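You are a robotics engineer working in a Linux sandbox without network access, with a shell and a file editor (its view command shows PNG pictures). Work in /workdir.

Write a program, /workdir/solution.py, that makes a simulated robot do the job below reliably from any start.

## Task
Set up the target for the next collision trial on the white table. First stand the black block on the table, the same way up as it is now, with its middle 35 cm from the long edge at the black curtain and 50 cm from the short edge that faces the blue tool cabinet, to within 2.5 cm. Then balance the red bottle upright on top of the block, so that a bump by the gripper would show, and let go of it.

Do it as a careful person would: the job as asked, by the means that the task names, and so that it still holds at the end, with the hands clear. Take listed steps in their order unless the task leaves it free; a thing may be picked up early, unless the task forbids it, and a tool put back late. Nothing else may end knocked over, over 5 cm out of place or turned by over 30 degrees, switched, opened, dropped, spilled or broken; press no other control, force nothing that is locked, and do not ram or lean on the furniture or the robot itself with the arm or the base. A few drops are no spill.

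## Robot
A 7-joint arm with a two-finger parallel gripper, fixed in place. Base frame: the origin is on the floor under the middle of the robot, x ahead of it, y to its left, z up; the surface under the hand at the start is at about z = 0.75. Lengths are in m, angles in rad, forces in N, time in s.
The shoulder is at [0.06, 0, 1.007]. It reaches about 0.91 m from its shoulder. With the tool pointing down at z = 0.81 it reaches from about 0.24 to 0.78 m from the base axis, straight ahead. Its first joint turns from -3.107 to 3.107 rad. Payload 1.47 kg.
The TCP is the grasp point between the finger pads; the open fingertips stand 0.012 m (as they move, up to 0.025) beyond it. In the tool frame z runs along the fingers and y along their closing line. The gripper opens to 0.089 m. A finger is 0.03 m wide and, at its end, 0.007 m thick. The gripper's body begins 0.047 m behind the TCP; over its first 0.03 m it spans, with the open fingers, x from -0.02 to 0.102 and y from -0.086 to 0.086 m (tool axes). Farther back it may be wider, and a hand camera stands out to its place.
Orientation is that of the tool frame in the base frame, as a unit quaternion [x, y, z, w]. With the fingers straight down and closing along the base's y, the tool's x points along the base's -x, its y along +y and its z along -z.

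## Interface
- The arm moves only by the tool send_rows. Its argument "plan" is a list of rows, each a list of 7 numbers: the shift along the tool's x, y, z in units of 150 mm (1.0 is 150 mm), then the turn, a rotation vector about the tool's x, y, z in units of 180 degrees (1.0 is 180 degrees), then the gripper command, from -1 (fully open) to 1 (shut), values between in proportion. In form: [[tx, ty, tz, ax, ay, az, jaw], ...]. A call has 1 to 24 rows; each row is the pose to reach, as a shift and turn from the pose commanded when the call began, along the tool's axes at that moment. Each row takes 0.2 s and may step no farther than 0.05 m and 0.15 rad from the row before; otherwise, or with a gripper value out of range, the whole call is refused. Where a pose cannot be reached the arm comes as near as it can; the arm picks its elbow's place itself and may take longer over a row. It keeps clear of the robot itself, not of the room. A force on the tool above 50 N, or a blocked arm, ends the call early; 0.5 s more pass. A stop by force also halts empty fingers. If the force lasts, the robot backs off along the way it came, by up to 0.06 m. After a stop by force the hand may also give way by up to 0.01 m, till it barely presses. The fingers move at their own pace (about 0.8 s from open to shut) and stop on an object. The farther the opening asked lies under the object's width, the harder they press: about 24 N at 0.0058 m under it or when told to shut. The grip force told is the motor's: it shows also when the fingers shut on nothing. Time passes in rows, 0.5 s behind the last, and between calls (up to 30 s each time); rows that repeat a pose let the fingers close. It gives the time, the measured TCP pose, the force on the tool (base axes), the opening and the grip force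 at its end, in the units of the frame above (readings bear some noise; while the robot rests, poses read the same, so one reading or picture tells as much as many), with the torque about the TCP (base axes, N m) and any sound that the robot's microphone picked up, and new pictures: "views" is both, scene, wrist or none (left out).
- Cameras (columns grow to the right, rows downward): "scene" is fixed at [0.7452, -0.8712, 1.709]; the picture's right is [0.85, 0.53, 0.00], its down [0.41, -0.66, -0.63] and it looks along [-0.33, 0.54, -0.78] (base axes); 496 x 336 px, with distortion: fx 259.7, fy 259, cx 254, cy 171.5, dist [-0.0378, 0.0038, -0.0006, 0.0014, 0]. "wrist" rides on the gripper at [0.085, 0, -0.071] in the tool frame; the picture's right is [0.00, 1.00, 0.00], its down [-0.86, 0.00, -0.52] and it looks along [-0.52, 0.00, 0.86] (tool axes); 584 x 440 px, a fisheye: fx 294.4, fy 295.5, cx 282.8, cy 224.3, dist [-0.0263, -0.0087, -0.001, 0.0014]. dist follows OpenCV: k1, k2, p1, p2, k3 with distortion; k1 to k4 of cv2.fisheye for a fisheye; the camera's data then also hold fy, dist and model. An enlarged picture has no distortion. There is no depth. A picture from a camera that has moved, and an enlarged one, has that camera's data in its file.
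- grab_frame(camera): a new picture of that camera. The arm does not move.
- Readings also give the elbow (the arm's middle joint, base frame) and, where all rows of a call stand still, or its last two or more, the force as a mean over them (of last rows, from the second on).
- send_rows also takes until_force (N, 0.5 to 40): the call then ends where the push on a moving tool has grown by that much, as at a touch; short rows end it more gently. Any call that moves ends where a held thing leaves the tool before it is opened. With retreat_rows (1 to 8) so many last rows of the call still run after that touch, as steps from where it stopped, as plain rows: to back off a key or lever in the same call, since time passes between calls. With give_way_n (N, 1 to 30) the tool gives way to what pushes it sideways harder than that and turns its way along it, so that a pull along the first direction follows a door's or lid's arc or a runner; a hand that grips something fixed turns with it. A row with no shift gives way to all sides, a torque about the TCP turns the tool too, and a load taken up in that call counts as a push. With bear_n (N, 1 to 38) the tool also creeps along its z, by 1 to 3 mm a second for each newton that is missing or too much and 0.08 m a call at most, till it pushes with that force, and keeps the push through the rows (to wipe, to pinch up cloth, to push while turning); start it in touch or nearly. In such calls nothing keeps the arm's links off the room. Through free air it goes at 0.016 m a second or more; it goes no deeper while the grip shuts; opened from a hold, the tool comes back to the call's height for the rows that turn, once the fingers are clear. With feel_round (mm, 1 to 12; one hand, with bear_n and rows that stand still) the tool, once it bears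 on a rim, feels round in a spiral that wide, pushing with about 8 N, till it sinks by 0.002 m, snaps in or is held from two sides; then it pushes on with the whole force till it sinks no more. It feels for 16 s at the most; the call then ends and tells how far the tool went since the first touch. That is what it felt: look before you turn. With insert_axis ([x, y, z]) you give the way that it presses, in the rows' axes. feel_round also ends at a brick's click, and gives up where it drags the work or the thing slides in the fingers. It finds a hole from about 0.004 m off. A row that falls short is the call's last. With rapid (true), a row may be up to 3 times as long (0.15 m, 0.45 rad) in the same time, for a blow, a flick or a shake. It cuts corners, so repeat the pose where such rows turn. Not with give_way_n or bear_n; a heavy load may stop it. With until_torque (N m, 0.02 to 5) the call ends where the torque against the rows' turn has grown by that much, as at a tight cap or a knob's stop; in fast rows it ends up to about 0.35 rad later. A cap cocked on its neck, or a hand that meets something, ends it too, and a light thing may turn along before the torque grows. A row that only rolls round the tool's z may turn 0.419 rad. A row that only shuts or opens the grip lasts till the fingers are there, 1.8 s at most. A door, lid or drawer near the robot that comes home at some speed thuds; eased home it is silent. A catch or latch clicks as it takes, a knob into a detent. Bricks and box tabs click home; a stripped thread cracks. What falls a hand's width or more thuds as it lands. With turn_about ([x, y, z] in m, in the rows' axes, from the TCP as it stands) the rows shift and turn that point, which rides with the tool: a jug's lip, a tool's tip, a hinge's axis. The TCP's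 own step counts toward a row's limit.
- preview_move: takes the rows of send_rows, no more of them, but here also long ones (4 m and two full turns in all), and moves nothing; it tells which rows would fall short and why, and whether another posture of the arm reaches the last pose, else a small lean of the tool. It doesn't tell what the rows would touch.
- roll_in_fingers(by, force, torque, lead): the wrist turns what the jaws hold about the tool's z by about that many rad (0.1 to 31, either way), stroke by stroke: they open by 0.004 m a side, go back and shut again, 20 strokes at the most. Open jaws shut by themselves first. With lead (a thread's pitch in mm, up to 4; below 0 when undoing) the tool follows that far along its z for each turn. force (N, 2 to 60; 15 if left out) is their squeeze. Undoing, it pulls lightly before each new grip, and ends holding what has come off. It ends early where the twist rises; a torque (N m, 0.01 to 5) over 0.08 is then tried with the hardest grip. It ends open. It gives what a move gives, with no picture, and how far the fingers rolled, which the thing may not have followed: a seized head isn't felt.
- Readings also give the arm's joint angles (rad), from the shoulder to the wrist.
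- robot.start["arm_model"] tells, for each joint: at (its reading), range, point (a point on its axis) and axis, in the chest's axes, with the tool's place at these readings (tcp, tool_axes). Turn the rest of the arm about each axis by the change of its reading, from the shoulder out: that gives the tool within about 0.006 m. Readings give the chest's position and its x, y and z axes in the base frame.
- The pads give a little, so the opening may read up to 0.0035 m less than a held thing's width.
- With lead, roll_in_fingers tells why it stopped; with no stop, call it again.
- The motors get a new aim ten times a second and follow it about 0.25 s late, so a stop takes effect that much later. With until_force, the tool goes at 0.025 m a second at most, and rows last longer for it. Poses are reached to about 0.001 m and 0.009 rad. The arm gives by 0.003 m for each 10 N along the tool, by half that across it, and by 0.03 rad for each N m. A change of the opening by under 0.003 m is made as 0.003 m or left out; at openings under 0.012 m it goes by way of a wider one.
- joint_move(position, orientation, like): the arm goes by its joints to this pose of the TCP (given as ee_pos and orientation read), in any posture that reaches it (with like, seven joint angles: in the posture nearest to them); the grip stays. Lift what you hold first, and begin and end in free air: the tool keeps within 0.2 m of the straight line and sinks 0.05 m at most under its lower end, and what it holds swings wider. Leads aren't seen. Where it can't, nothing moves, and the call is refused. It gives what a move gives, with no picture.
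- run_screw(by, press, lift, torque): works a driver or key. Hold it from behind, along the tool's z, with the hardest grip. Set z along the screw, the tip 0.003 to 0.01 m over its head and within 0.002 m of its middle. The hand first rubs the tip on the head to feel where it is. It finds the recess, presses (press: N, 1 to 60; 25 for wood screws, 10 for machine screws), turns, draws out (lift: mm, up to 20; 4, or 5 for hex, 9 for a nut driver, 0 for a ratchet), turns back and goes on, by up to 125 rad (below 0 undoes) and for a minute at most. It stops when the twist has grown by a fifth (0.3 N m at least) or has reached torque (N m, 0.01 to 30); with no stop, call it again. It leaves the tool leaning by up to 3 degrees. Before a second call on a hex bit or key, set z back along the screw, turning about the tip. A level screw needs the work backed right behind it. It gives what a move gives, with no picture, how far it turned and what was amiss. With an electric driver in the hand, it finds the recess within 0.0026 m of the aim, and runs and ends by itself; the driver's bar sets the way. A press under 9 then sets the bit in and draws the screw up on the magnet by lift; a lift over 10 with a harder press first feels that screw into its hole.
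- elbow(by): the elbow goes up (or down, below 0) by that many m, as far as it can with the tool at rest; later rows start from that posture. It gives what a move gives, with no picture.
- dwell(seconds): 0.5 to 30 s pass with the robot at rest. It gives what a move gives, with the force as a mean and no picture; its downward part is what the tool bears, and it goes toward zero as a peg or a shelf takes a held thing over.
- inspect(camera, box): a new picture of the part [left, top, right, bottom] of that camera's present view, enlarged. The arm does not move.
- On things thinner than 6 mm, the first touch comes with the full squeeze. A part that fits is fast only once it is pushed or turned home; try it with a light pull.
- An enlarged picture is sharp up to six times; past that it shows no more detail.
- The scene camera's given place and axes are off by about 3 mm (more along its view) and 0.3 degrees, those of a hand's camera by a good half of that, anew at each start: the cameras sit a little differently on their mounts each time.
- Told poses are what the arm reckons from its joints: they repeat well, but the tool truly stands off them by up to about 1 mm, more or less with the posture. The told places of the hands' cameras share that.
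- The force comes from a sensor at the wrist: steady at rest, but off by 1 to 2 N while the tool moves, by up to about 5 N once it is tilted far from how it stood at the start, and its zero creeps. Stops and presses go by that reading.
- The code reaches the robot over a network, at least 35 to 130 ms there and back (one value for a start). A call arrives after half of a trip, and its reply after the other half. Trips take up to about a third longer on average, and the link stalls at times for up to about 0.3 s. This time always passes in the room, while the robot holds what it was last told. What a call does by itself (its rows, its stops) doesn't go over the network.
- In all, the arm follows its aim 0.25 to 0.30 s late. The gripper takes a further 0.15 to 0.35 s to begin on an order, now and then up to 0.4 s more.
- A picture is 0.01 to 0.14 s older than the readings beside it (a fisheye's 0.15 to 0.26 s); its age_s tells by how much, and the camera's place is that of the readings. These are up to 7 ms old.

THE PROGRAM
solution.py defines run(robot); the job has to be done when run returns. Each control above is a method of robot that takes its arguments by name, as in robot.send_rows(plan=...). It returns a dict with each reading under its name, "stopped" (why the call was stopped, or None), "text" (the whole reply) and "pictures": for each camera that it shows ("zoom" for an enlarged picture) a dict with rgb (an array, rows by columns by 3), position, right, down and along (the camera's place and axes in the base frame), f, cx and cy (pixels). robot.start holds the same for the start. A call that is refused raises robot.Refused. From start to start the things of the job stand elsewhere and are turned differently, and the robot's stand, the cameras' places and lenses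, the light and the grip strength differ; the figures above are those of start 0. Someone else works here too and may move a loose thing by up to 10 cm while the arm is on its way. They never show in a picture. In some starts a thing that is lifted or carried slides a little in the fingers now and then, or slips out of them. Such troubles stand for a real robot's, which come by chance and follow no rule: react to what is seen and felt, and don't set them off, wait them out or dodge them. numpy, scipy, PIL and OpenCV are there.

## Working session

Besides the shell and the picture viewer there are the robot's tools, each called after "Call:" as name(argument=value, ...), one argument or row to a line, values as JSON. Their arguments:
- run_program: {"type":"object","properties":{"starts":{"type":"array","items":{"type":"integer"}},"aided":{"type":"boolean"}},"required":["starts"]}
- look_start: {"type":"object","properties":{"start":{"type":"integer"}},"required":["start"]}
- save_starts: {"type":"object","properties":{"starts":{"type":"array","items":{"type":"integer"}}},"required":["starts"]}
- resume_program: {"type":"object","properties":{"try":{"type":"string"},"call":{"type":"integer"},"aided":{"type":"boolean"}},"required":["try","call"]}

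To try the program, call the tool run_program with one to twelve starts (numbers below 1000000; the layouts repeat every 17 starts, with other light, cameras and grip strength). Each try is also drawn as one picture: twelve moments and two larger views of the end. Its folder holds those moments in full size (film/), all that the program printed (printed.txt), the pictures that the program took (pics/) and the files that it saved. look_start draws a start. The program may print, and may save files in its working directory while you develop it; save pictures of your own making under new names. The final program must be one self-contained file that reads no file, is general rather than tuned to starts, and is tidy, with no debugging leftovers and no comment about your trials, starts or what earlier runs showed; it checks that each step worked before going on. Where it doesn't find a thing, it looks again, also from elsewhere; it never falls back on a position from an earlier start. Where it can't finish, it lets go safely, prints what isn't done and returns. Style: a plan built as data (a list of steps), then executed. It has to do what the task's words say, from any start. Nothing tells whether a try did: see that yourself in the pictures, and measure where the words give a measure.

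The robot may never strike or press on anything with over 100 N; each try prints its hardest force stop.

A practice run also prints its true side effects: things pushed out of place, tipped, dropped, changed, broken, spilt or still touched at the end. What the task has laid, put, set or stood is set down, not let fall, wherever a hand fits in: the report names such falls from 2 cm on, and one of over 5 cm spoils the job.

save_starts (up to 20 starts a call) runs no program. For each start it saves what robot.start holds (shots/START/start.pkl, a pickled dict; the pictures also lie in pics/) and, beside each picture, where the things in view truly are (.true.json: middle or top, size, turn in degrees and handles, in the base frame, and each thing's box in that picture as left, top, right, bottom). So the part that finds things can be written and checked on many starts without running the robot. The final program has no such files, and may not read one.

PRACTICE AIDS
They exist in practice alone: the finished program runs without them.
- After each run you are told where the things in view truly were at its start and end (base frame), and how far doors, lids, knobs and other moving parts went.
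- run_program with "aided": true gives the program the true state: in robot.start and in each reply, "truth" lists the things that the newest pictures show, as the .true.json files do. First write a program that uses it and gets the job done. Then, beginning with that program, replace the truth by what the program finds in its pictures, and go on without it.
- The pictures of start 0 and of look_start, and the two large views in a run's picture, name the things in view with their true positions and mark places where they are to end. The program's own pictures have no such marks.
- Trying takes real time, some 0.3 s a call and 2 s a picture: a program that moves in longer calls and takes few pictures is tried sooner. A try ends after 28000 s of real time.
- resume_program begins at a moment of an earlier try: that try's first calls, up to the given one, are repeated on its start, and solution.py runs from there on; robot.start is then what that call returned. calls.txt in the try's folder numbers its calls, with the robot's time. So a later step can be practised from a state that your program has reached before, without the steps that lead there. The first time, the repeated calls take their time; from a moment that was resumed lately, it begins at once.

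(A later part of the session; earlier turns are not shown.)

Call:
run_program(
  starts=[300,301,302,303,304,305,306,307,308,309,310,311],
)

```text
start 300: the program ran to its end; ended at 109 s after 78 calls; force stops 0; side effects: none; picture: runs/030_start300/film.png
truly, at the start (base frame, m): block middle [0.411, -0.479, 0.788], turned 92.0 degrees; white table top [0.535, 0.0, 0.75], turned 90.0 degrees; drink bottle middle [0.395, 0.241, 0.867], turned 121.0 degrees; cardboard obstacle middle [0.381, -0.102, 0.85], turned 92.0 degrees; cardboard flap middle [0.379, 0.021, 0.814], turned to -0.0 degrees (shut 0.0, open 150.0)
truly, at the end (base frame, m): block middle [0.602, 0.106, 0.788], turned 92.0 degrees; white table top [0.535, 0.0, 0.75], turned 90.0 degrees; drink bottle middle [0.604, 0.107, 0.943], turned 121.0 degrees; drink bottle cap middle [0.604, 0.107, 1.053], turned 121.0 degrees; cardboard flap middle [0.379, 0.021, 0.814], turned to -0.0 degrees (shut 0.0, open 150.0)
truly, parts that move: cardboard flap turns from 0 (shut) to 150 (open) degrees: -0 at the start, -0 to -0 on the way, -0 at the end; depth camera turns from 5 (shut) to -20 (open) degrees: 5 at the start, 5 to 5 on the way, 5 at the end
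Done: the block stands 3 mm from its mark, the bottle 3 mm from the block's middle.

start 301: the program ran to its end; ended at 112 s after 80 calls; force stops 0; side effects: none; picture: runs/030_start301/film.png
truly, at the start (base frame, m): block middle [0.251, -0.449, 0.788], turned 92.0 degrees; white table top [0.485, -0.05, 0.75], turned 90.0 degrees; drink bottle middle [0.317, 0.277, 0.867], turned 176.0 degrees; cardboard obstacle middle [0.331, -0.17, 0.85], turned 92.0 degrees; cardboard flap middle [0.329, -0.047, 0.814], turned to -0.0 degrees (shut 0.0, open 150.0)
truly, at the end (base frame, m): block middle [0.552, 0.052, 0.788], turned 91.0 degrees; white table top [0.485, -0.05, 0.75], turned 90.0 degrees; drink bottle middle [0.555, 0.056, 0.943], turned 176.0 degrees; drink bottle cap middle [0.555, 0.056, 1.053], turned 176.0 degrees; cardboard flap middle [0.329, -0.047, 0.814], turned to -0.0 degrees (shut 0.0, open 150.0)
truly, parts that move: cardboard flap turns from 0 (shut) to 150 (open) degrees: -0 at the start, -0 to -0 on the way, -0 at the end; depth camera turns from 5 (shut) to -20 (open) degrees: 5 at the start, 5 to 5 on the way, 5 at the end
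Done: the block stands 2 mm from its mark, the bottle 4 mm from the block's middle.

start 302: the program ran to its end; ended at 173 s after 128 calls; force stops 0; side effects: none; picture: runs/030_start302/film.png
truly, at the start (base frame, m): block middle [0.469, -0.504, 0.788], turned 92.0 degrees; white table top [0.585, 0.0, 0.75], turned 90.0 degrees; drink bottle middle [0.446, 0.488, 0.867], turned -172.0 degrees; cardboard obstacle middle [0.431, -0.087, 0.85], turned 92.0 degrees; cardboard flap middle [0.429, 0.036, 0.814], turned to -0.0 degrees (shut 0.0, open 150.0)
truly, at the end (base frame, m): block middle [0.651, 0.103, 0.788], turned 91.0 degrees; white table top [0.585, 0.0, 0.75], turned 90.0 degrees; drink bottle middle [0.651, 0.105, 0.943], turned -173.0 degrees; drink bottle cap middle [0.651, 0.105, 1.053], turned -173.0 degrees; cardboard flap middle [0.429, 0.036, 0.814], turned to -0.0 degrees (shut 0.0, open 150.0); cardboard obstacle middle [0.431, -0.087, 0.85], turned 92.0 degrees
truly, parts that move: cardboard flap turns from 0 (shut) to 150 (open) degrees: -0 at the start, -0 to -0 on the way, -0 at the end; depth camera turns from 5 (shut) to -20 (open) degrees: 5 at the start, 5 to 5 on the way, 5 at the end
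Could not stand the block on its mark: the block has slid 40 mm in the fingers.
Could not pick up the block: the block has slid 38 mm in the fingers.
Could not pick up the block: the block has slid 39 mm in the fingers.
Done: the block stands 3 mm from its mark, the bottle 2 mm from the block's middle.

start 303: the program ran to its end; ended at 121 s after 92 calls; force stops 0; side effects: none; picture: runs/030_start303/film.png
truly, at the start (base frame, m): block middle [-0.003, -0.563, 0.788], turned 47.0 degrees; white table top [0.343, -0.414, 0.75], turned 45.0 degrees; drink bottle middle [0.34, -0.094, 0.867], turned 1.0 degrees; drink bottle cap middle [0.34, -0.094, 0.978], turned 1.0 degrees; cardboard flap middle [0.255, -0.28, 0.814], turned to -0.0 degrees (shut 0.0, open 150.0)
truly, at the end (base frame, m): block middle [0.463, -0.386, 0.788], turned 40.0 degrees; white table top [0.343, -0.414, 0.75], turned 45.0 degrees; drink bottle middle [0.463, -0.386, 0.943], turned 0.0 degrees; drink bottle cap middle [0.463, -0.386, 1.053], turned 0.0 degrees; cardboard flap middle [0.255, -0.28, 0.814], turned to -0.0 degrees (shut 0.0, open 150.0)
truly, parts that move: cardboard flap turns from 0 (shut) to 150 (open) degrees: -0 at the start, -0 to -0 on the way, -0 at the end; depth camera turns from 5 (shut) to -20 (open) degrees: 5 at the start, 5 to 5 on the way, 5 at the end
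Could not stand the block on its mark: the move ended early (stopped in row 6: the held thing left the tool; the commanded pose is now the measured one).
Done: the block stands 3 mm from its mark, the bottle 1 mm from the block's middle.

start 304: the program ran to its end; ended at 126 s after 94 calls; force stops 0; side effects: none; picture: runs/030_start304/film.png
truly, at the start (base frame, m): block middle [0.176, -0.436, 0.788], turned 47.0 degrees; white table top [0.378, -0.449, 0.75], turned 45.0 degrees; drink bottle middle [0.605, -0.168, 0.867], turned -12.0 degrees; cardboard obstacle middle [0.384, -0.226, 0.85], turned 46.0 degrees; cardboard flap middle [0.469, -0.137, 0.814], turned to -0.0 degrees (shut 0.0, open 150.0)
truly, at the end (base frame, m): block middle [0.5, -0.422, 0.788], turned 47.0 degrees; white table top [0.378, -0.449, 0.75], turned 45.0 degrees; drink bottle middle [0.503, -0.424, 0.943], turned -17.0 degrees; drink bottle cap middle [0.503, -0.424, 1.053], turned -17.0 degrees; cardboard obstacle middle [0.384, -0.226, 0.85], turned 46.0 degrees; cardboard flap middle [0.469, -0.137, 0.814], turned to -0.0 degrees (shut 0.0, open 150.0)
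truly, parts that move: cardboard flap turns from 0 (shut) to 150 (open) degrees: -0 at the start, -0 to -0 on the way, -0 at the end; depth camera turns from 5 (shut) to -20 (open) degrees: 5 at the start, 5 to 5 on the way, 5 at the end
Could not pick up the block: the block has slid 37 mm in the fingers.
Done: the block stands 2 mm from its mark, the bottle 5 mm from the block's middle.

start 305: the program ran to its end; ended at 97 s after 73 calls; force stops 0; side effects: none; picture: runs/030_start305/film.png
truly, at the start (base frame, m): block middle [0.343, -0.54, 0.788], turned 92.0 degrees; white table top [0.485, -0.1, 0.75], turned 90.0 degrees; drink bottle middle [0.532, 0.285, 0.867], turned -51.0 degrees; cardboard obstacle middle [0.332, -0.074, 0.85], turned 91.0 degrees; cardboard flap middle [0.331, 0.048, 0.814], turned to -0.0 degrees (shut 0.0, open 150.0)
truly, at the end (base frame, m): block middle [0.552, 0.004, 0.788], turned 92.0 degrees; white table top [0.485, -0.1, 0.75], turned 90.0 degrees; drink bottle middle [0.552, 0.005, 0.943], turned -51.0 degrees; drink bottle cap middle [0.552, 0.005, 1.053], turned -51.0 degrees; cardboard flap middle [0.331, 0.048, 0.814], turned to -0.0 degrees (shut 0.0, open 150.0); cardboard obstacle middle [0.332, -0.074, 0.85], turned 91.0 degrees
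truly, parts that move: cardboard flap turns from 0 (shut) to 150 (open) degrees: -0 at the start, -0 to -0 on the way, -0 at the end
Done: the block stands 2 mm from its mark, the bottle 1 mm from the block's middle.

start 306: the program ran to its end; ended at 126 s after 92 calls; force stops 0; side effects: none; picture: runs/030_start306/film.png
truly, at the start (base frame, m): block middle [0.362, -0.383, 0.788], turned 92.0 degrees; white table top [0.485, -0.05, 0.75], turned 90.0 degrees; drink bottle middle [0.347, 0.341, 0.867], turned -174.0 degrees; cardboard obstacle middle [0.331, -0.012, 0.85], turned 92.0 degrees
truly, at the end (base frame, m): block middle [0.551, 0.054, 0.788], turned 92.0 degrees; white table top [0.485, -0.05, 0.75], turned 90.0 degrees; drink bottle middle [0.552, 0.055, 0.943], turned -174.0 degrees; drink bottle cap middle [0.552, 0.055, 1.053], turned -174.0 degrees; cardboard flap middle [0.329, 0.111, 0.814], turned to -0.0 degrees (shut 0.0, open 150.0); cardboard obstacle middle [0.331, -0.012, 0.85], turned 92.0 degrees
truly, parts that move: cardboard flap turns from 0 (shut) to 150 (open) degrees: -0 at the start, -0 to -0 on the way, -0 at the end; left table drawer slides from 0 (shut) to 330 (open) mm: 0 at the start, 0 to 0 on the way, 0 at the end; depth camera turns from 5 (shut) to -20 (open) degrees: 5 at the start, 5 to 5 on the way, 5 at the end
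Could not stand the block on its mark: the block has slid 39 mm in the fingers.
Done: the block stands 3 mm from its mark, the bottle 2 mm from the block's middle.

start 307: the program ran to its end; ended at 110 s after 80 calls; force stops 0; side effects: none; picture: runs/030_start307/film.png
truly, at the start (base frame, m): block middle [0.33, -0.482, 0.788], turned 92.0 degrees; white table top [0.535, 0.0, 0.75], turned 90.0 degrees; drink bottle middle [0.313, 0.334, 0.867], turned -59.0 degrees; cardboard obstacle middle [0.381, 0.04, 0.85], turned 91.0 degrees
truly, at the end (base frame, m): block middle [0.601, 0.106, 0.788], turned 92.0 degrees; white table top [0.535, 0.0, 0.75], turned 90.0 degrees; drink bottle middle [0.602, 0.108, 0.943], turned -59.0 degrees; drink bottle cap middle [0.602, 0.108, 1.053], turned -59.0 degrees; cardboard flap middle [0.379, 0.163, 0.814], turned to -0.0 degrees (shut 0.0, open 150.0); cardboard obstacle middle [0.381, 0.04, 0.85], turned 91.0 degrees
truly, parts that move: cardboard flap turns from 0 (shut) to 150 (open) degrees: -0 at the start, -0 to -0 on the way, -0 at the end; depth camera turns from 5 (shut) to -20 (open) degrees: 5 at the start, 5 to 5 on the way, 5 at the end
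Done: the block stands 3 mm from its mark, the bottle 1 mm from the block's middle.

start 308: the program ran to its end; ended at 117 s after 89 calls; force stops 0; side effects: none; picture: runs/030_start308/film.png
truly, at the start (base frame, m): block middle [0.082, -0.41, 0.788], turned 47.0 degrees; white table top [0.414, -0.414, 0.75], turned 45.0 degrees; drink bottle middle [0.518, 0.011, 0.867], turned 96.0 degrees; drink bottle cap middle [0.518, 0.011, 0.978], turned 96.0 degrees; cardboard obstacle middle [0.305, -0.206, 0.85], turned 46.0 degrees; cardboard flap middle [0.39, -0.117, 0.814], turned to -0.0 degrees (shut 0.0, open 150.0)
truly, at the end (base frame, m): block middle [0.537, -0.386, 0.788], turned 47.0 degrees; white table top [0.414, -0.414, 0.75], turned 45.0 degrees; drink bottle middle [0.537, -0.385, 0.943], turned 96.0 degrees; drink bottle cap middle [0.537, -0.385, 1.053], turned 96.0 degrees; cardboard obstacle middle [0.305, -0.206, 0.85], turned 46.0 degrees; cardboard flap middle [0.39, -0.117, 0.814], turned to -0.0 degrees (shut 0.0, open 150.0)
truly, parts that move: cardboard flap turns from 0 (shut) to 150 (open) degrees: -0 at the start, -0 to -0 on the way, -0 at the end; depth camera turns from 5 (shut) to -20 (open) degrees: 5 at the start, 5 to 5 on the way, 5 at the end
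Could not pick up the block: the block has slid 33 mm in the fingers.
Done: the block stands 2 mm from its mark, the bottle 1 mm from the block's middle.

start 309: the program ran to its end; ended at 99 s after 73 calls; force stops 0; side effects: none; picture: runs/030_start309/film.png
truly, at the start (base frame, m): block middle [0.419, -0.419, 0.788], turned 92.0 degrees; white table top [0.485, -0.05, 0.75], turned 90.0 degrees; drink bottle middle [0.423, 0.446, 0.867], turned -170.0 degrees; cardboard obstacle middle [0.331, -0.159, 0.85], turned 91.0 degrees; cardboard flap middle [0.329, -0.036, 0.814], turned to -0.0 degrees (shut 0.0, open 150.0)
truly, at the end (base frame, m): block middle [0.552, 0.056, 0.788], turned 92.0 degrees; white table top [0.485, -0.05, 0.75], turned 90.0 degrees; drink bottle middle [0.554, 0.059, 0.943], turned -171.0 degrees; drink bottle cap middle [0.554, 0.059, 1.053], turned -171.0 degrees; cardboard flap middle [0.329, -0.036, 0.814], turned to -0.0 degrees (shut 0.0, open 150.0)
truly, parts that move: cardboard flap turns from 0 (shut) to 150 (open) degrees: -0 at the start, -0 to -0 on the way, -0 at the end; depth camera turns from 5 (shut) to -20 (open) degrees: 5 at the start, 5 to 5 on the way, 5 at the end
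Done: the block stands 3 mm from its mark, the bottle 3 mm from the block's middle.

start 310: the program ran to its end; ended at 100 s after 73 calls; force stops 0; side effects: none; picture: runs/030_start310/film.png
truly, at the start (base frame, m): block middle [0.016, -0.549, 0.788], turned 47.0 degrees; white table top [0.343, -0.414, 0.75], turned 45.0 degrees; drink bottle middle [0.606, -0.079, 0.867], turned 34.0 degrees; cardboard flap middle [0.282, -0.253, 0.814], turned to -0.0 degrees (shut 0.0, open 150.0); cardboard obstacle middle [0.197, -0.342, 0.85], turned 46.0 degrees; drink bottle cap middle [0.606, -0.079, 0.978], turned 34.0 degrees
truly, at the end (base frame, m): block middle [0.464, -0.389, 0.788], turned 48.0 degrees; white table top [0.343, -0.414, 0.75], turned 45.0 degrees; drink bottle middle [0.466, -0.388, 0.943], turned 34.0 degrees; drink bottle cap middle [0.466, -0.388, 1.053], turned 34.0 degrees; cardboard flap middle [0.282, -0.253, 0.814], turned to -0.0 degrees (shut 0.0, open 150.0); cardboard obstacle middle [0.197, -0.342, 0.85], turned 46.0 degrees
truly, parts that move: cardboard flap turns from 0 (shut) to 150 (open) degrees: -0 at the start, -0 to -0 on the way, -0 at the end; left table drawer slides from 0 (shut) to 330 (open) mm: 0 at the start, 0 to 0 on the way, 0 at the end; depth camera turns from 5 (shut) to -20 (open) degrees: 5 at the start, 5 to 5 on the way, 5 at the end
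Done: the block stands 3 mm from its mark, the bottle 2 mm from the block's middle.

start 311: the program ran to its end; ended at 102 s after 75 calls; force stops 0; side effects: none; picture: runs/030_start311/film.png
truly, at the start (base frame, m): block middle [0.124, -0.359, 0.788], turned 47.0 degrees; white table top [0.307, -0.449, 0.75], turned 45.0 degrees; drink bottle middle [0.52, -0.05, 0.867], turned 148.0 degrees; drink bottle cap middle [0.52, -0.05, 0.978], turned 148.0 degrees; cardboard flap middle [0.406, -0.13, 0.814], turned to -0.0 degrees (shut 0.0, open 150.0); cardboard obstacle middle [0.321, -0.218, 0.85], turned 46.0 degrees; depth camera middle [0.323, 0.175, 0.783], turned to 5.0 degrees (shut 5.0, open -20.0)
truly, at the end (base frame, m): block middle [0.429, -0.425, 0.788], turned 48.0 degrees; white table top [0.307, -0.449, 0.75], turned 45.0 degrees; drink bottle middle [0.432, -0.424, 0.943], turned 148.0 degrees; drink bottle cap middle [0.432, -0.424, 1.053], turned 148.0 degrees; cardboard obstacle middle [0.321, -0.218, 0.85], turned 46.0 degrees
truly, parts that move: cardboard flap turns from 0 (shut) to 150 (open) degrees: -0 at the start, -0 to -0 on the way, -0 at the end; depth camera turns from 5 (shut) to -20 (open) degrees: 5 at the start, 5 to 5 on the way, 5 at the end
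Done: the block stands 4 mm from its mark, the bottle 3 mm from the block's middle.
```

Call:
run_program(
  starts=[312,313,314,315,316,8123,26002,45678,98765,250011,555555,808080],
)

```text
start 312: the program ran to its end; ended at 130 s after 96 calls; force stops 0; side effects: none; picture: runs/031_start312/film.png
truly, at the start (base frame, m): block middle [0.424, -0.466, 0.788], turned 92.0 degrees; white table top [0.535, 0.0, 0.75], turned 90.0 degrees; drink bottle middle [0.315, 0.556, 0.867], turned -41.0 degrees; cardboard obstacle middle [0.381, 0.105, 0.85], turned 92.0 degrees
truly, at the end (base frame, m): block middle [0.6, 0.107, 0.788], turned 92.0 degrees; white table top [0.535, 0.0, 0.75], turned 90.0 degrees; drink bottle middle [0.6, 0.107, 0.943], turned -41.0 degrees; drink bottle cap middle [0.6, 0.107, 1.053], turned -41.0 degrees; cardboard obstacle middle [0.381, 0.105, 0.85], turned 92.0 degrees; cardboard flap middle [0.379, 0.228, 0.814], turned to -0.0 degrees (shut 0.0, open 150.0)
truly, parts that move: cardboard flap turns from 0 (shut) to 150 (open) degrees: -0 at the start, -0 to -0 on the way, -0 at the end; depth camera turns from 5 (shut) to -20 (open) degrees: 5 at the start, 5 to 5 on the way, 5 at the end
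Could not pick up the block: the block has slid 28 mm in the fingers.
Done: the block stands 3 mm from its mark, the bottle 1 mm from the block's middle.

start 313: the program ran to its end; ended at 105 s after 72 calls; force stops 0; side effects: none; picture: runs/031_start313/film.png
truly, at the start (base frame, m): block middle [0.506, -0.368, 0.788], turned 92.0 degrees; white table top [0.485, 0.0, 0.75], turned 90.0 degrees; drink bottle middle [0.536, 0.382, 0.867], turned -93.0 degrees; cardboard obstacle middle [0.364, 0.074, 0.85], turned 91.0 degrees; cardboard flap middle [0.362, 0.197, 0.814], turned to -0.0 degrees (shut 0.0, open 150.0)
truly, at the end (base frame, m): block middle [0.549, 0.102, 0.788], turned 92.0 degrees; white table top [0.485, 0.0, 0.75], turned 90.0 degrees; drink bottle middle [0.55, 0.102, 0.943], turned -93.0 degrees; drink bottle cap middle [0.55, 0.102, 1.053], turned -93.0 degrees; cardboard obstacle middle [0.364, 0.074, 0.85], turned 91.0 degrees; cardboard flap middle [0.362, 0.197, 0.814], turned to -0.0 degrees (shut 0.0, open 150.0)
truly, parts that move: cardboard flap turns from 0 (shut) to 150 (open) degrees: -0 at the start, -0 to -0 on the way, -0 at the end
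Done: the block stands 2 mm from its mark, the bottle 1 mm from the block's middle.

start 314: the program ran to its end; ended at 219 s after 162 calls; force stops 0; side effects: none; picture: runs/031_start314/film.png
truly, at the start (base frame, m): block middle [-0.019, -0.774, 0.788], turned 47.0 degrees; white table top [0.307, -0.449, 0.75], turned 45.0 degrees; drink bottle middle [0.504, -0.261, 0.867], turned 72.0 degrees; cardboard obstacle middle [0.199, -0.339, 0.85], turned 46.0 degrees
truly, at the end (base frame, m): block middle [0.427, -0.423, 0.788], turned 49.0 degrees; white table top [0.307, -0.449, 0.75], turned 45.0 degrees; drink bottle middle [0.429, -0.423, 0.943], turned 71.0 degrees; drink bottle cap middle [0.429, -0.423, 1.053], turned 71.0 degrees; cardboard flap middle [0.284, -0.251, 0.814], turned to -0.0 degrees (shut 0.0, open 150.0); cardboard obstacle middle [0.199, -0.339, 0.85], turned 46.0 degrees
truly, parts that move: cardboard flap turns from 0 (shut) to 150 (open) degrees: -0 at the start, -0 to -0 on the way, -0 at the end
Could not pick up the block: the block has slid 41 mm in the fingers.
Could not stand the block on its mark: the block has slid 41 mm in the fingers.
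Could not pick up the block: the block has slid 37 mm in the fingers.
Could not stand the block on its mark: the block has slid 39 mm in the fingers.
Done: the block stands 2 mm from its mark, the bottle 3 mm from the block's middle.

start 315: the program ran to its end; ended at 131 s after 93 calls; force stops 0; side effects: none; picture: runs/031_start315/film.png
truly, at the start (base frame, m): block middle [0.063, -0.38, 0.788], turned 47.0 degrees; white table top [0.378, -0.378, 0.75], turned 45.0 degrees; drink bottle middle [0.659, -0.043, 0.867], turned 114.0 degrees; drink bottle cap middle [0.659, -0.043, 0.978], turned 114.0 degrees; cardboard flap middle [0.475, -0.06, 0.814], turned to -0.0 degrees (shut 0.0, open 150.0); cardboard obstacle middle [0.39, -0.149, 0.85], turned 46.0 degrees
truly, at the end (base frame, m): block middle [0.5, -0.354, 0.788], turned 48.0 degrees; white table top [0.378, -0.378, 0.75], turned 45.0 degrees; drink bottle middle [0.504, -0.353, 0.943], turned 114.0 degrees; drink bottle cap middle [0.504, -0.353, 1.053], turned 114.0 degrees; cardboard obstacle middle [0.39, -0.149, 0.85], turned 46.0 degrees
truly, parts that move: cardboard flap turns from 0 (shut) to 150 (open) degrees: -0 at the start, -0 to -0 on the way, -0 at the end; depth camera turns from 5 (shut) to -20 (open) degrees: 5 at the start, 5 to 5 on the way, 5 at the end
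Could not pick up the block: the block has slid 28 mm in the fingers.
Done: the block stands 5 mm from its mark, the bottle 3 mm from the block's middle.

start 316: the program ran to its end; ended at 109 s after 77 calls; force stops 0; side effects: none; picture: runs/031_start316/film.png
truly, at the start (base frame, m): block middle [0.5, -0.51, 0.788], turned 92.0 degrees; white table top [0.485, -0.05, 0.75], turned 90.0 degrees; drink bottle middle [0.248, 0.354, 0.867], turned 164.0 degrees; cardboard flap middle [0.329, 0.051, 0.814], turned to -0.0 degrees (shut 0.0, open 150.0); cardboard obstacle middle [0.331, -0.072, 0.85], turned 92.0 degrees; drink bottle cap middle [0.248, 0.354, 0.978], turned 164.0 degrees
truly, at the end (base frame, m): block middle [0.554, 0.054, 0.788], turned 92.0 degrees; white table top [0.485, -0.05, 0.75], turned 90.0 degrees; drink bottle middle [0.557, 0.057, 0.943], turned 164.0 degrees; drink bottle cap middle [0.557, 0.057, 1.053], turned 164.0 degrees; cardboard flap middle [0.329, 0.051, 0.814], turned to -0.0 degrees (shut 0.0, open 150.0); cardboard obstacle middle [0.331, -0.072, 0.85], turned 92.0 degrees
truly, parts that move: cardboard flap turns from 0 (shut) to 150 (open) degrees: -0 at the start, -0 to -0 on the way, -0 at the end; depth camera turns from 5 (shut) to -20 (open) degrees: 5 at the start, 5 to 5 on the way, 5 at the end
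Done: the block stands 4 mm from its mark, the bottle 3 mm from the block's middle.

start 8123: the program ran to its end; ended at 157 s after 113 calls; force stops 0; side effects: none; picture: runs/031_start8123/film.png
truly, at the start (base frame, m): block middle [-0.003, -0.563, 0.788], turned 47.0 degrees; white table top [0.343, -0.414, 0.75], turned 45.0 degrees; drink bottle middle [0.34, -0.094, 0.867], turned 1.0 degrees; drink bottle cap middle [0.34, -0.094, 0.978], turned 1.0 degrees; cardboard flap middle [0.255, -0.28, 0.814], turned to -0.0 degrees (shut 0.0, open 150.0)
truly, at the end (base frame, m): block middle [0.463, -0.391, 0.788], turned 47.0 degrees; white table top [0.343, -0.414, 0.75], turned 45.0 degrees; drink bottle middle [0.466, -0.389, 0.943], turned 1.0 degrees; drink bottle cap middle [0.466, -0.389, 1.053], turned 1.0 degrees; cardboard flap middle [0.255, -0.28, 0.814], turned to -0.0 degrees (shut 0.0, open 150.0)
truly, parts that move: cardboard flap turns from 0 (shut) to 150 (open) degrees: -0 at the start, -0 to -0 on the way, -0 at the end; left table drawer slides from 0 (shut) to 330 (open) mm: 0 at the start, 0 to 0 on the way, 0 at the end; depth camera turns from 5 (shut) to -20 (open) degrees: 5 at the start, 5 to 5 on the way, 5 at the end
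Could not stand the block on its mark: the block touched something well before the hand was down.
Could not pick up the block: the block has slid 42 mm in the fingers.
Done: the block stands 2 mm from its mark, the bottle 3 mm from the block's middle.

start 26002: the program ran to its end; ended at 105 s after 76 calls; force stops 0; side effects: none; picture: runs/031_start26002/film.png
truly, at the start (base frame, m): block middle [0.063, -0.38, 0.788], turned 47.0 degrees; white table top [0.378, -0.378, 0.75], turned 45.0 degrees; drink bottle middle [0.659, -0.043, 0.867], turned 114.0 degrees; cardboard flap middle [0.475, -0.06, 0.814], turned to -0.0 degrees (shut 0.0, open 150.0); drink bottle cap middle [0.659, -0.043, 0.978], turned 114.0 degrees; cardboard obstacle middle [0.39, -0.149, 0.85], turned 46.0 degrees; depth camera middle [0.394, 0.245, 0.783], turned to 5.0 degrees (shut 5.0, open -20.0)
truly, at the end (base frame, m): block middle [0.499, -0.349, 0.788], turned 47.0 degrees; white table top [0.378, -0.378, 0.75], turned 45.0 degrees; drink bottle middle [0.501, -0.349, 0.943], turned 114.0 degrees; drink bottle cap middle [0.501, -0.349, 1.053], turned 114.0 degrees; cardboard obstacle middle [0.39, -0.149, 0.85], turned 46.0 degrees
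truly, parts that move: cardboard flap turns from 0 (shut) to 150 (open) degrees: -0 at the start, -0 to -0 on the way, -0 at the end; depth camera turns from 5 (shut) to -20 (open) degrees: 5 at the start, 5 to 5 on the way, 5 at the end
Done: the block stands 2 mm from its mark, the bottle 2 mm from the block's middle.

start 45678: the program ran to its end; ended at 104 s after 73 calls; force stops 0; side effects: none; picture: runs/031_start45678/film.png
truly, at the start (base frame, m): block middle [0.343, -0.54, 0.788], turned 92.0 degrees; white table top [0.485, -0.1, 0.75], turned 90.0 degrees; drink bottle middle [0.532, 0.285, 0.867], turned -51.0 degrees
truly, at the end (base frame, m): block middle [0.552, 0.007, 0.788], turned 92.0 degrees; white table top [0.485, -0.1, 0.75], turned 90.0 degrees; drink bottle middle [0.554, 0.008, 0.943], turned -51.0 degrees; drink bottle cap middle [0.554, 0.008, 1.053], turned -51.0 degrees; cardboard flap middle [0.331, 0.048, 0.814], turned to -0.0 degrees (shut 0.0, open 150.0); cardboard obstacle middle [0.332, -0.074, 0.85], turned 91.0 degrees
truly, parts that move: cardboard flap turns from 0 (shut) to 150 (open) degrees: -0 at the start, -0 to -0 on the way, -0 at the end
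Done: the block stands 2 mm from its mark, the bottle 1 mm from the block's middle.

start 98765: the program ran to its end; ended at 107 s after 77 calls; force stops 0; side effects: none; picture: runs/031_start98765/film.png
truly, at the start (base frame, m): block middle [0.251, -0.449, 0.788], turned 92.0 degrees; white table top [0.485, -0.05, 0.75], turned 90.0 degrees; drink bottle middle [0.317, 0.277, 0.867], turned 176.0 degrees; cardboard flap middle [0.329, -0.047, 0.814], turned to -0.0 degrees (shut 0.0, open 150.0); cardboard obstacle middle [0.331, -0.17, 0.85], turned 92.0 degrees; drink bottle cap middle [0.317, 0.277, 0.978], turned 176.0 degrees
truly, at the end (base frame, m): block middle [0.557, 0.052, 0.788], turned 92.0 degrees; white table top [0.485, -0.05, 0.75], turned 90.0 degrees; drink bottle middle [0.559, 0.055, 0.943], turned 176.0 degrees; drink bottle cap middle [0.559, 0.055, 1.053], turned 176.0 degrees; cardboard flap middle [0.329, -0.047, 0.814], turned to -0.0 degrees (shut 0.0, open 150.0)
truly, parts that move: cardboard flap turns from 0 (shut) to 150 (open) degrees: -0 at the start, -0 to -0 on the way, -0 at the end; depth camera turns from 5 (shut) to -20 (open) degrees: 5 at the start, 5 to 5 on the way, 5 at the end
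Done: the block stands 4 mm from its mark, the bottle 4 mm from the block's middle.

start 250011: the program ran to its end; ended at 100 s after 75 calls; force stops 0; side effects: none; picture: runs/031_start250011/film.png
truly, at the start (base frame, m): block middle [0.063, -0.38, 0.788], turned 47.0 degrees; white table top [0.378, -0.378, 0.75], turned 45.0 degrees; drink bottle middle [0.659, -0.043, 0.867], turned 114.0 degrees; drink bottle cap middle [0.659, -0.043, 0.978], turned 114.0 degrees; cardboard obstacle middle [0.39, -0.149, 0.85], turned 46.0 degrees; cardboard flap middle [0.475, -0.06, 0.814], turned to -0.0 degrees (shut 0.0, open 150.0)
truly, at the end (base frame, m): block middle [0.498, -0.355, 0.788], turned 47.0 degrees; white table top [0.378, -0.378, 0.75], turned 45.0 degrees; drink bottle middle [0.5, -0.355, 0.943], turned 114.0 degrees; drink bottle cap middle [0.5, -0.355, 1.053], turned 114.0 degrees; cardboard obstacle middle [0.39, -0.149, 0.85], turned 46.0 degrees
truly, parts that move: cardboard flap turns from 0 (shut) to 150 (open) degrees: -0 at the start, -0 to -0 on the way, -0 at the end; depth camera turns from 5 (shut) to -20 (open) degrees: 5 at the start, 5 to 5 on the way, 5 at the end
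Done: the block stands 2 mm from its mark, the bottle 2 mm from the block's middle.

start 555555: the program ran to its end; ended at 109 s after 79 calls; force stops 0; side effects: none; picture: runs/031_start555555/film.png
truly, at the start (base frame, m): block middle [0.251, -0.449, 0.788], turned 92.0 degrees; white table top [0.485, -0.05, 0.75], turned 90.0 degrees; drink bottle middle [0.317, 0.277, 0.867], turned 176.0 degrees; cardboard obstacle middle [0.331, -0.17, 0.85], turned 92.0 degrees; cardboard flap middle [0.329, -0.047, 0.814], turned to -0.0 degrees (shut 0.0, open 150.0)
truly, at the end (base frame, m): block middle [0.552, 0.053, 0.788], turned 92.0 degrees; white table top [0.485, -0.05, 0.75], turned 90.0 degrees; drink bottle middle [0.553, 0.056, 0.943], turned 176.0 degrees; drink bottle cap middle [0.553, 0.056, 1.053], turned 176.0 degrees; cardboard flap middle [0.329, -0.047, 0.814], turned to -0.0 degrees (shut 0.0, open 150.0)
truly, parts that move: cardboard flap turns from 0 (shut) to 150 (open) degrees: -0 at the start, -0 to -0 on the way, -0 at the end; left table drawer slides from 0 (shut) to 330 (open) mm: 0 at the start, 0 to 0 on the way, 0 at the end; right table drawer slides from 0 (shut) to 330 (open) mm: 0 at the start, 0 to 0 on the way, 0 at the end; depth camera turns from 5 (shut) to -20 (open) degrees: 5 at the start, 5 to 5 on the way, 5 at the end
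Done: the block stands 3 mm from its mark, the bottle 3 mm from the block's middle.

start 808080: the program ran to its end; ended at 150 s after 112 calls; force stops 0; side effects: none; picture: runs/031_start808080/film.png
truly, at the start (base frame, m): block middle [0.082, -0.41, 0.788], turned 47.0 degrees; white table top [0.414, -0.414, 0.75], turned 45.0 degrees; drink bottle middle [0.518, 0.011, 0.867], turned 96.0 degrees; drink bottle cap middle [0.518, 0.011, 0.978], turned 96.0 degrees; cardboard obstacle middle [0.305, -0.206, 0.85], turned 46.0 degrees; cardboard flap middle [0.39, -0.118, 0.814], turned to -0.0 degrees (shut 0.0, open 150.0)
truly, at the end (base frame, m): block middle [0.536, -0.388, 0.788], turned 47.0 degrees; white table top [0.414, -0.414, 0.75], turned 45.0 degrees; drink bottle middle [0.539, -0.387, 0.943], turned 96.0 degrees; drink bottle cap middle [0.539, -0.387, 1.053], turned 96.0 degrees; cardboard obstacle middle [0.305, -0.206, 0.85], turned 46.0 degrees; cardboard flap middle [0.39, -0.118, 0.814], turned to -0.0 degrees (shut 0.0, open 150.0)
truly, parts that move: cardboard flap turns from 0 (shut) to 150 (open) degrees: -0 at the start, -0 to -0 on the way, -0 at the end; depth camera turns from 5 (shut) to -20 (open) degrees: 5 at the start, 5 to 5 on the way, 5 at the end
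Could not stand the block on its mark: the block has slid 44 mm in the fingers.
Could not stand the block on its mark: the block has slid 42 mm in the fingers.
Done: the block stands 3 mm from its mark, the bottle 2 mm from the block's middle.
```

```bash
cd /workdir && cmp solution.py runs/030_start300/solution.py && cmp solution.py runs/031_start808080/solution.py && echo "same file as in both batches"; echo "tries with a slip or early touch: $(grep -l 'Could not' runs/03[01]_*/printed.txt | wc -l) of $(ls -d runs/03[01]_* | wc -l)"; grep -h 'Could not' runs/03[01]_*/printed.txt | grep -c bottle; ls runs/031_start8123/pics | grep png | tr '\n' ' '; python3 - <<'E'
import cv2,numpy as np,glob
fs=sorted(glob.glob('runs/031_start8123/pics/*_wrist.png'))[7:19]
ims=[]
for f in fs:
    im=cv2.resize(cv2.imread(f),None,fx=.55,fy=.55); cv2.putText(im,f.split('/')[-1][:3],(4,18),0,.6,(0,255,255),1); ims.append(im)
cv2.imwrite('m_8123.png',np.vstack([np.hstack(ims[i:i+4]) for i in (0,4,8)]))
E
```

```text
same file as in both batches
tries with a slip or early touch: 10 of 24
0
000_scene.png 000_wrist.png 001_scene.png 002_wrist.png 005_wrist.png 009_wrist.png 012_wrist.png 018_wrist.png 021_wrist.png 025_wrist.png 028_wrist.png 031_wrist.png 033_wrist.png 036_wrist.png 038_wrist.png 053_wrist.png 056_wrist.png 060_wrist.png 063_wrist.png 073_wrist.png 077_wrist.png 080_wrist.png 084_wrist.png 098_wrist.png 104_wrist.png 107_wrist.png 111_wrist.png 115_wrist.png 117_wrist.png 119_wrist.png 120_wrist.png 123_wrist.png 130_wrist.png 135_wrist.png 
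```

View /workdir/m_8123.png

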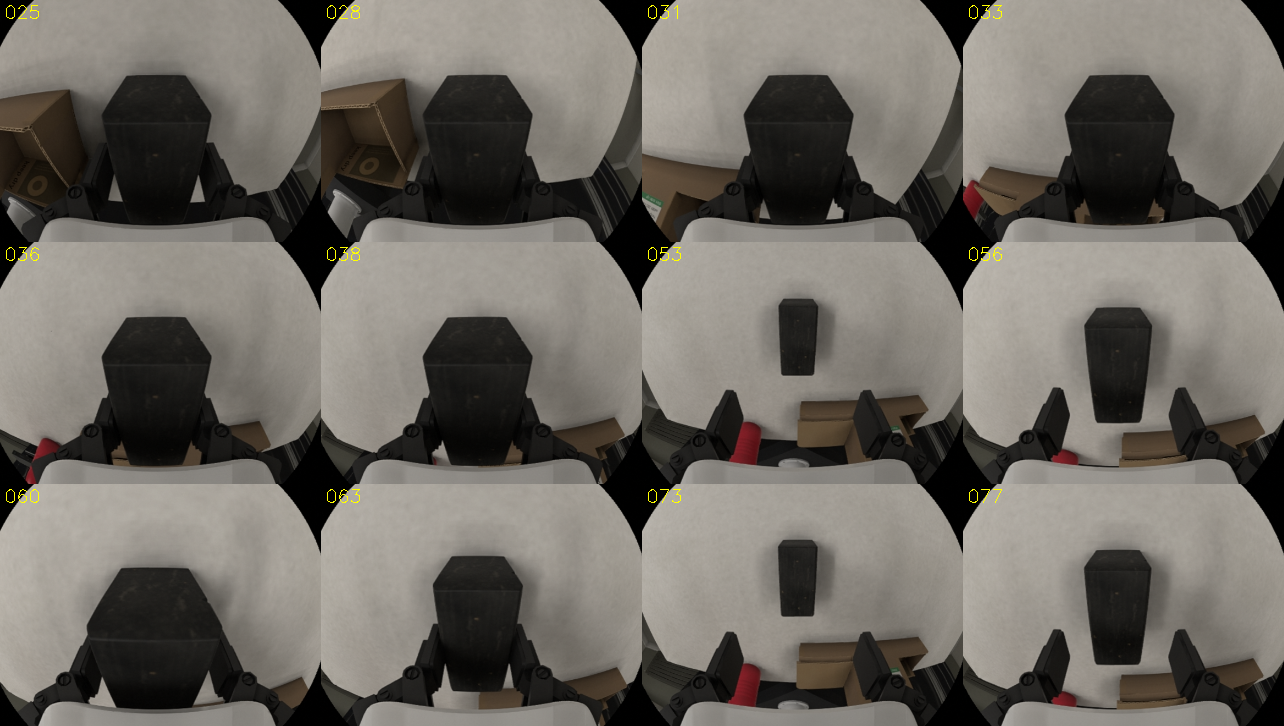

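View /workdir/runs/031_start8123/film.png

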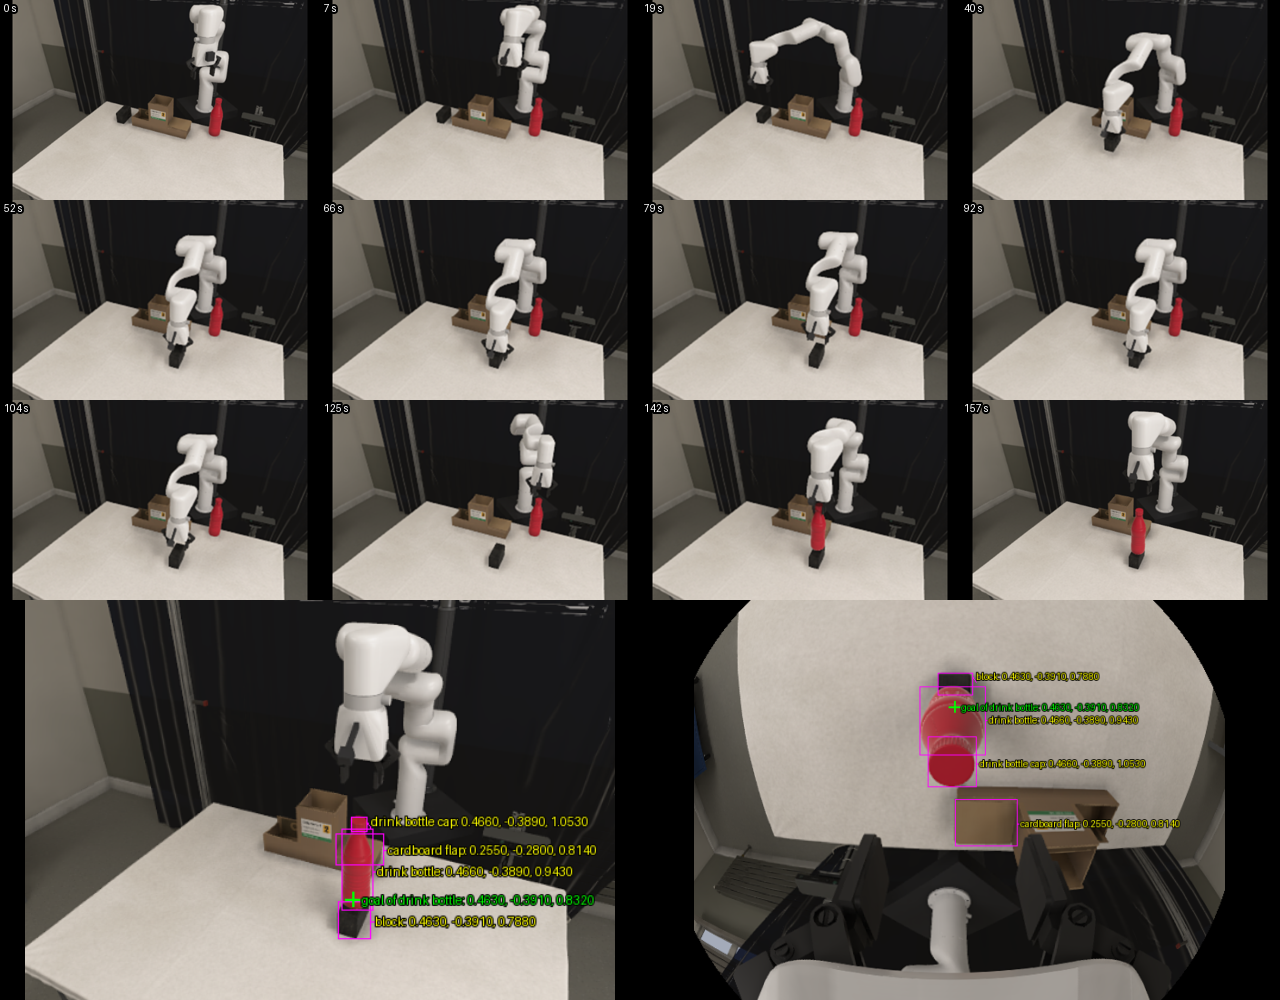

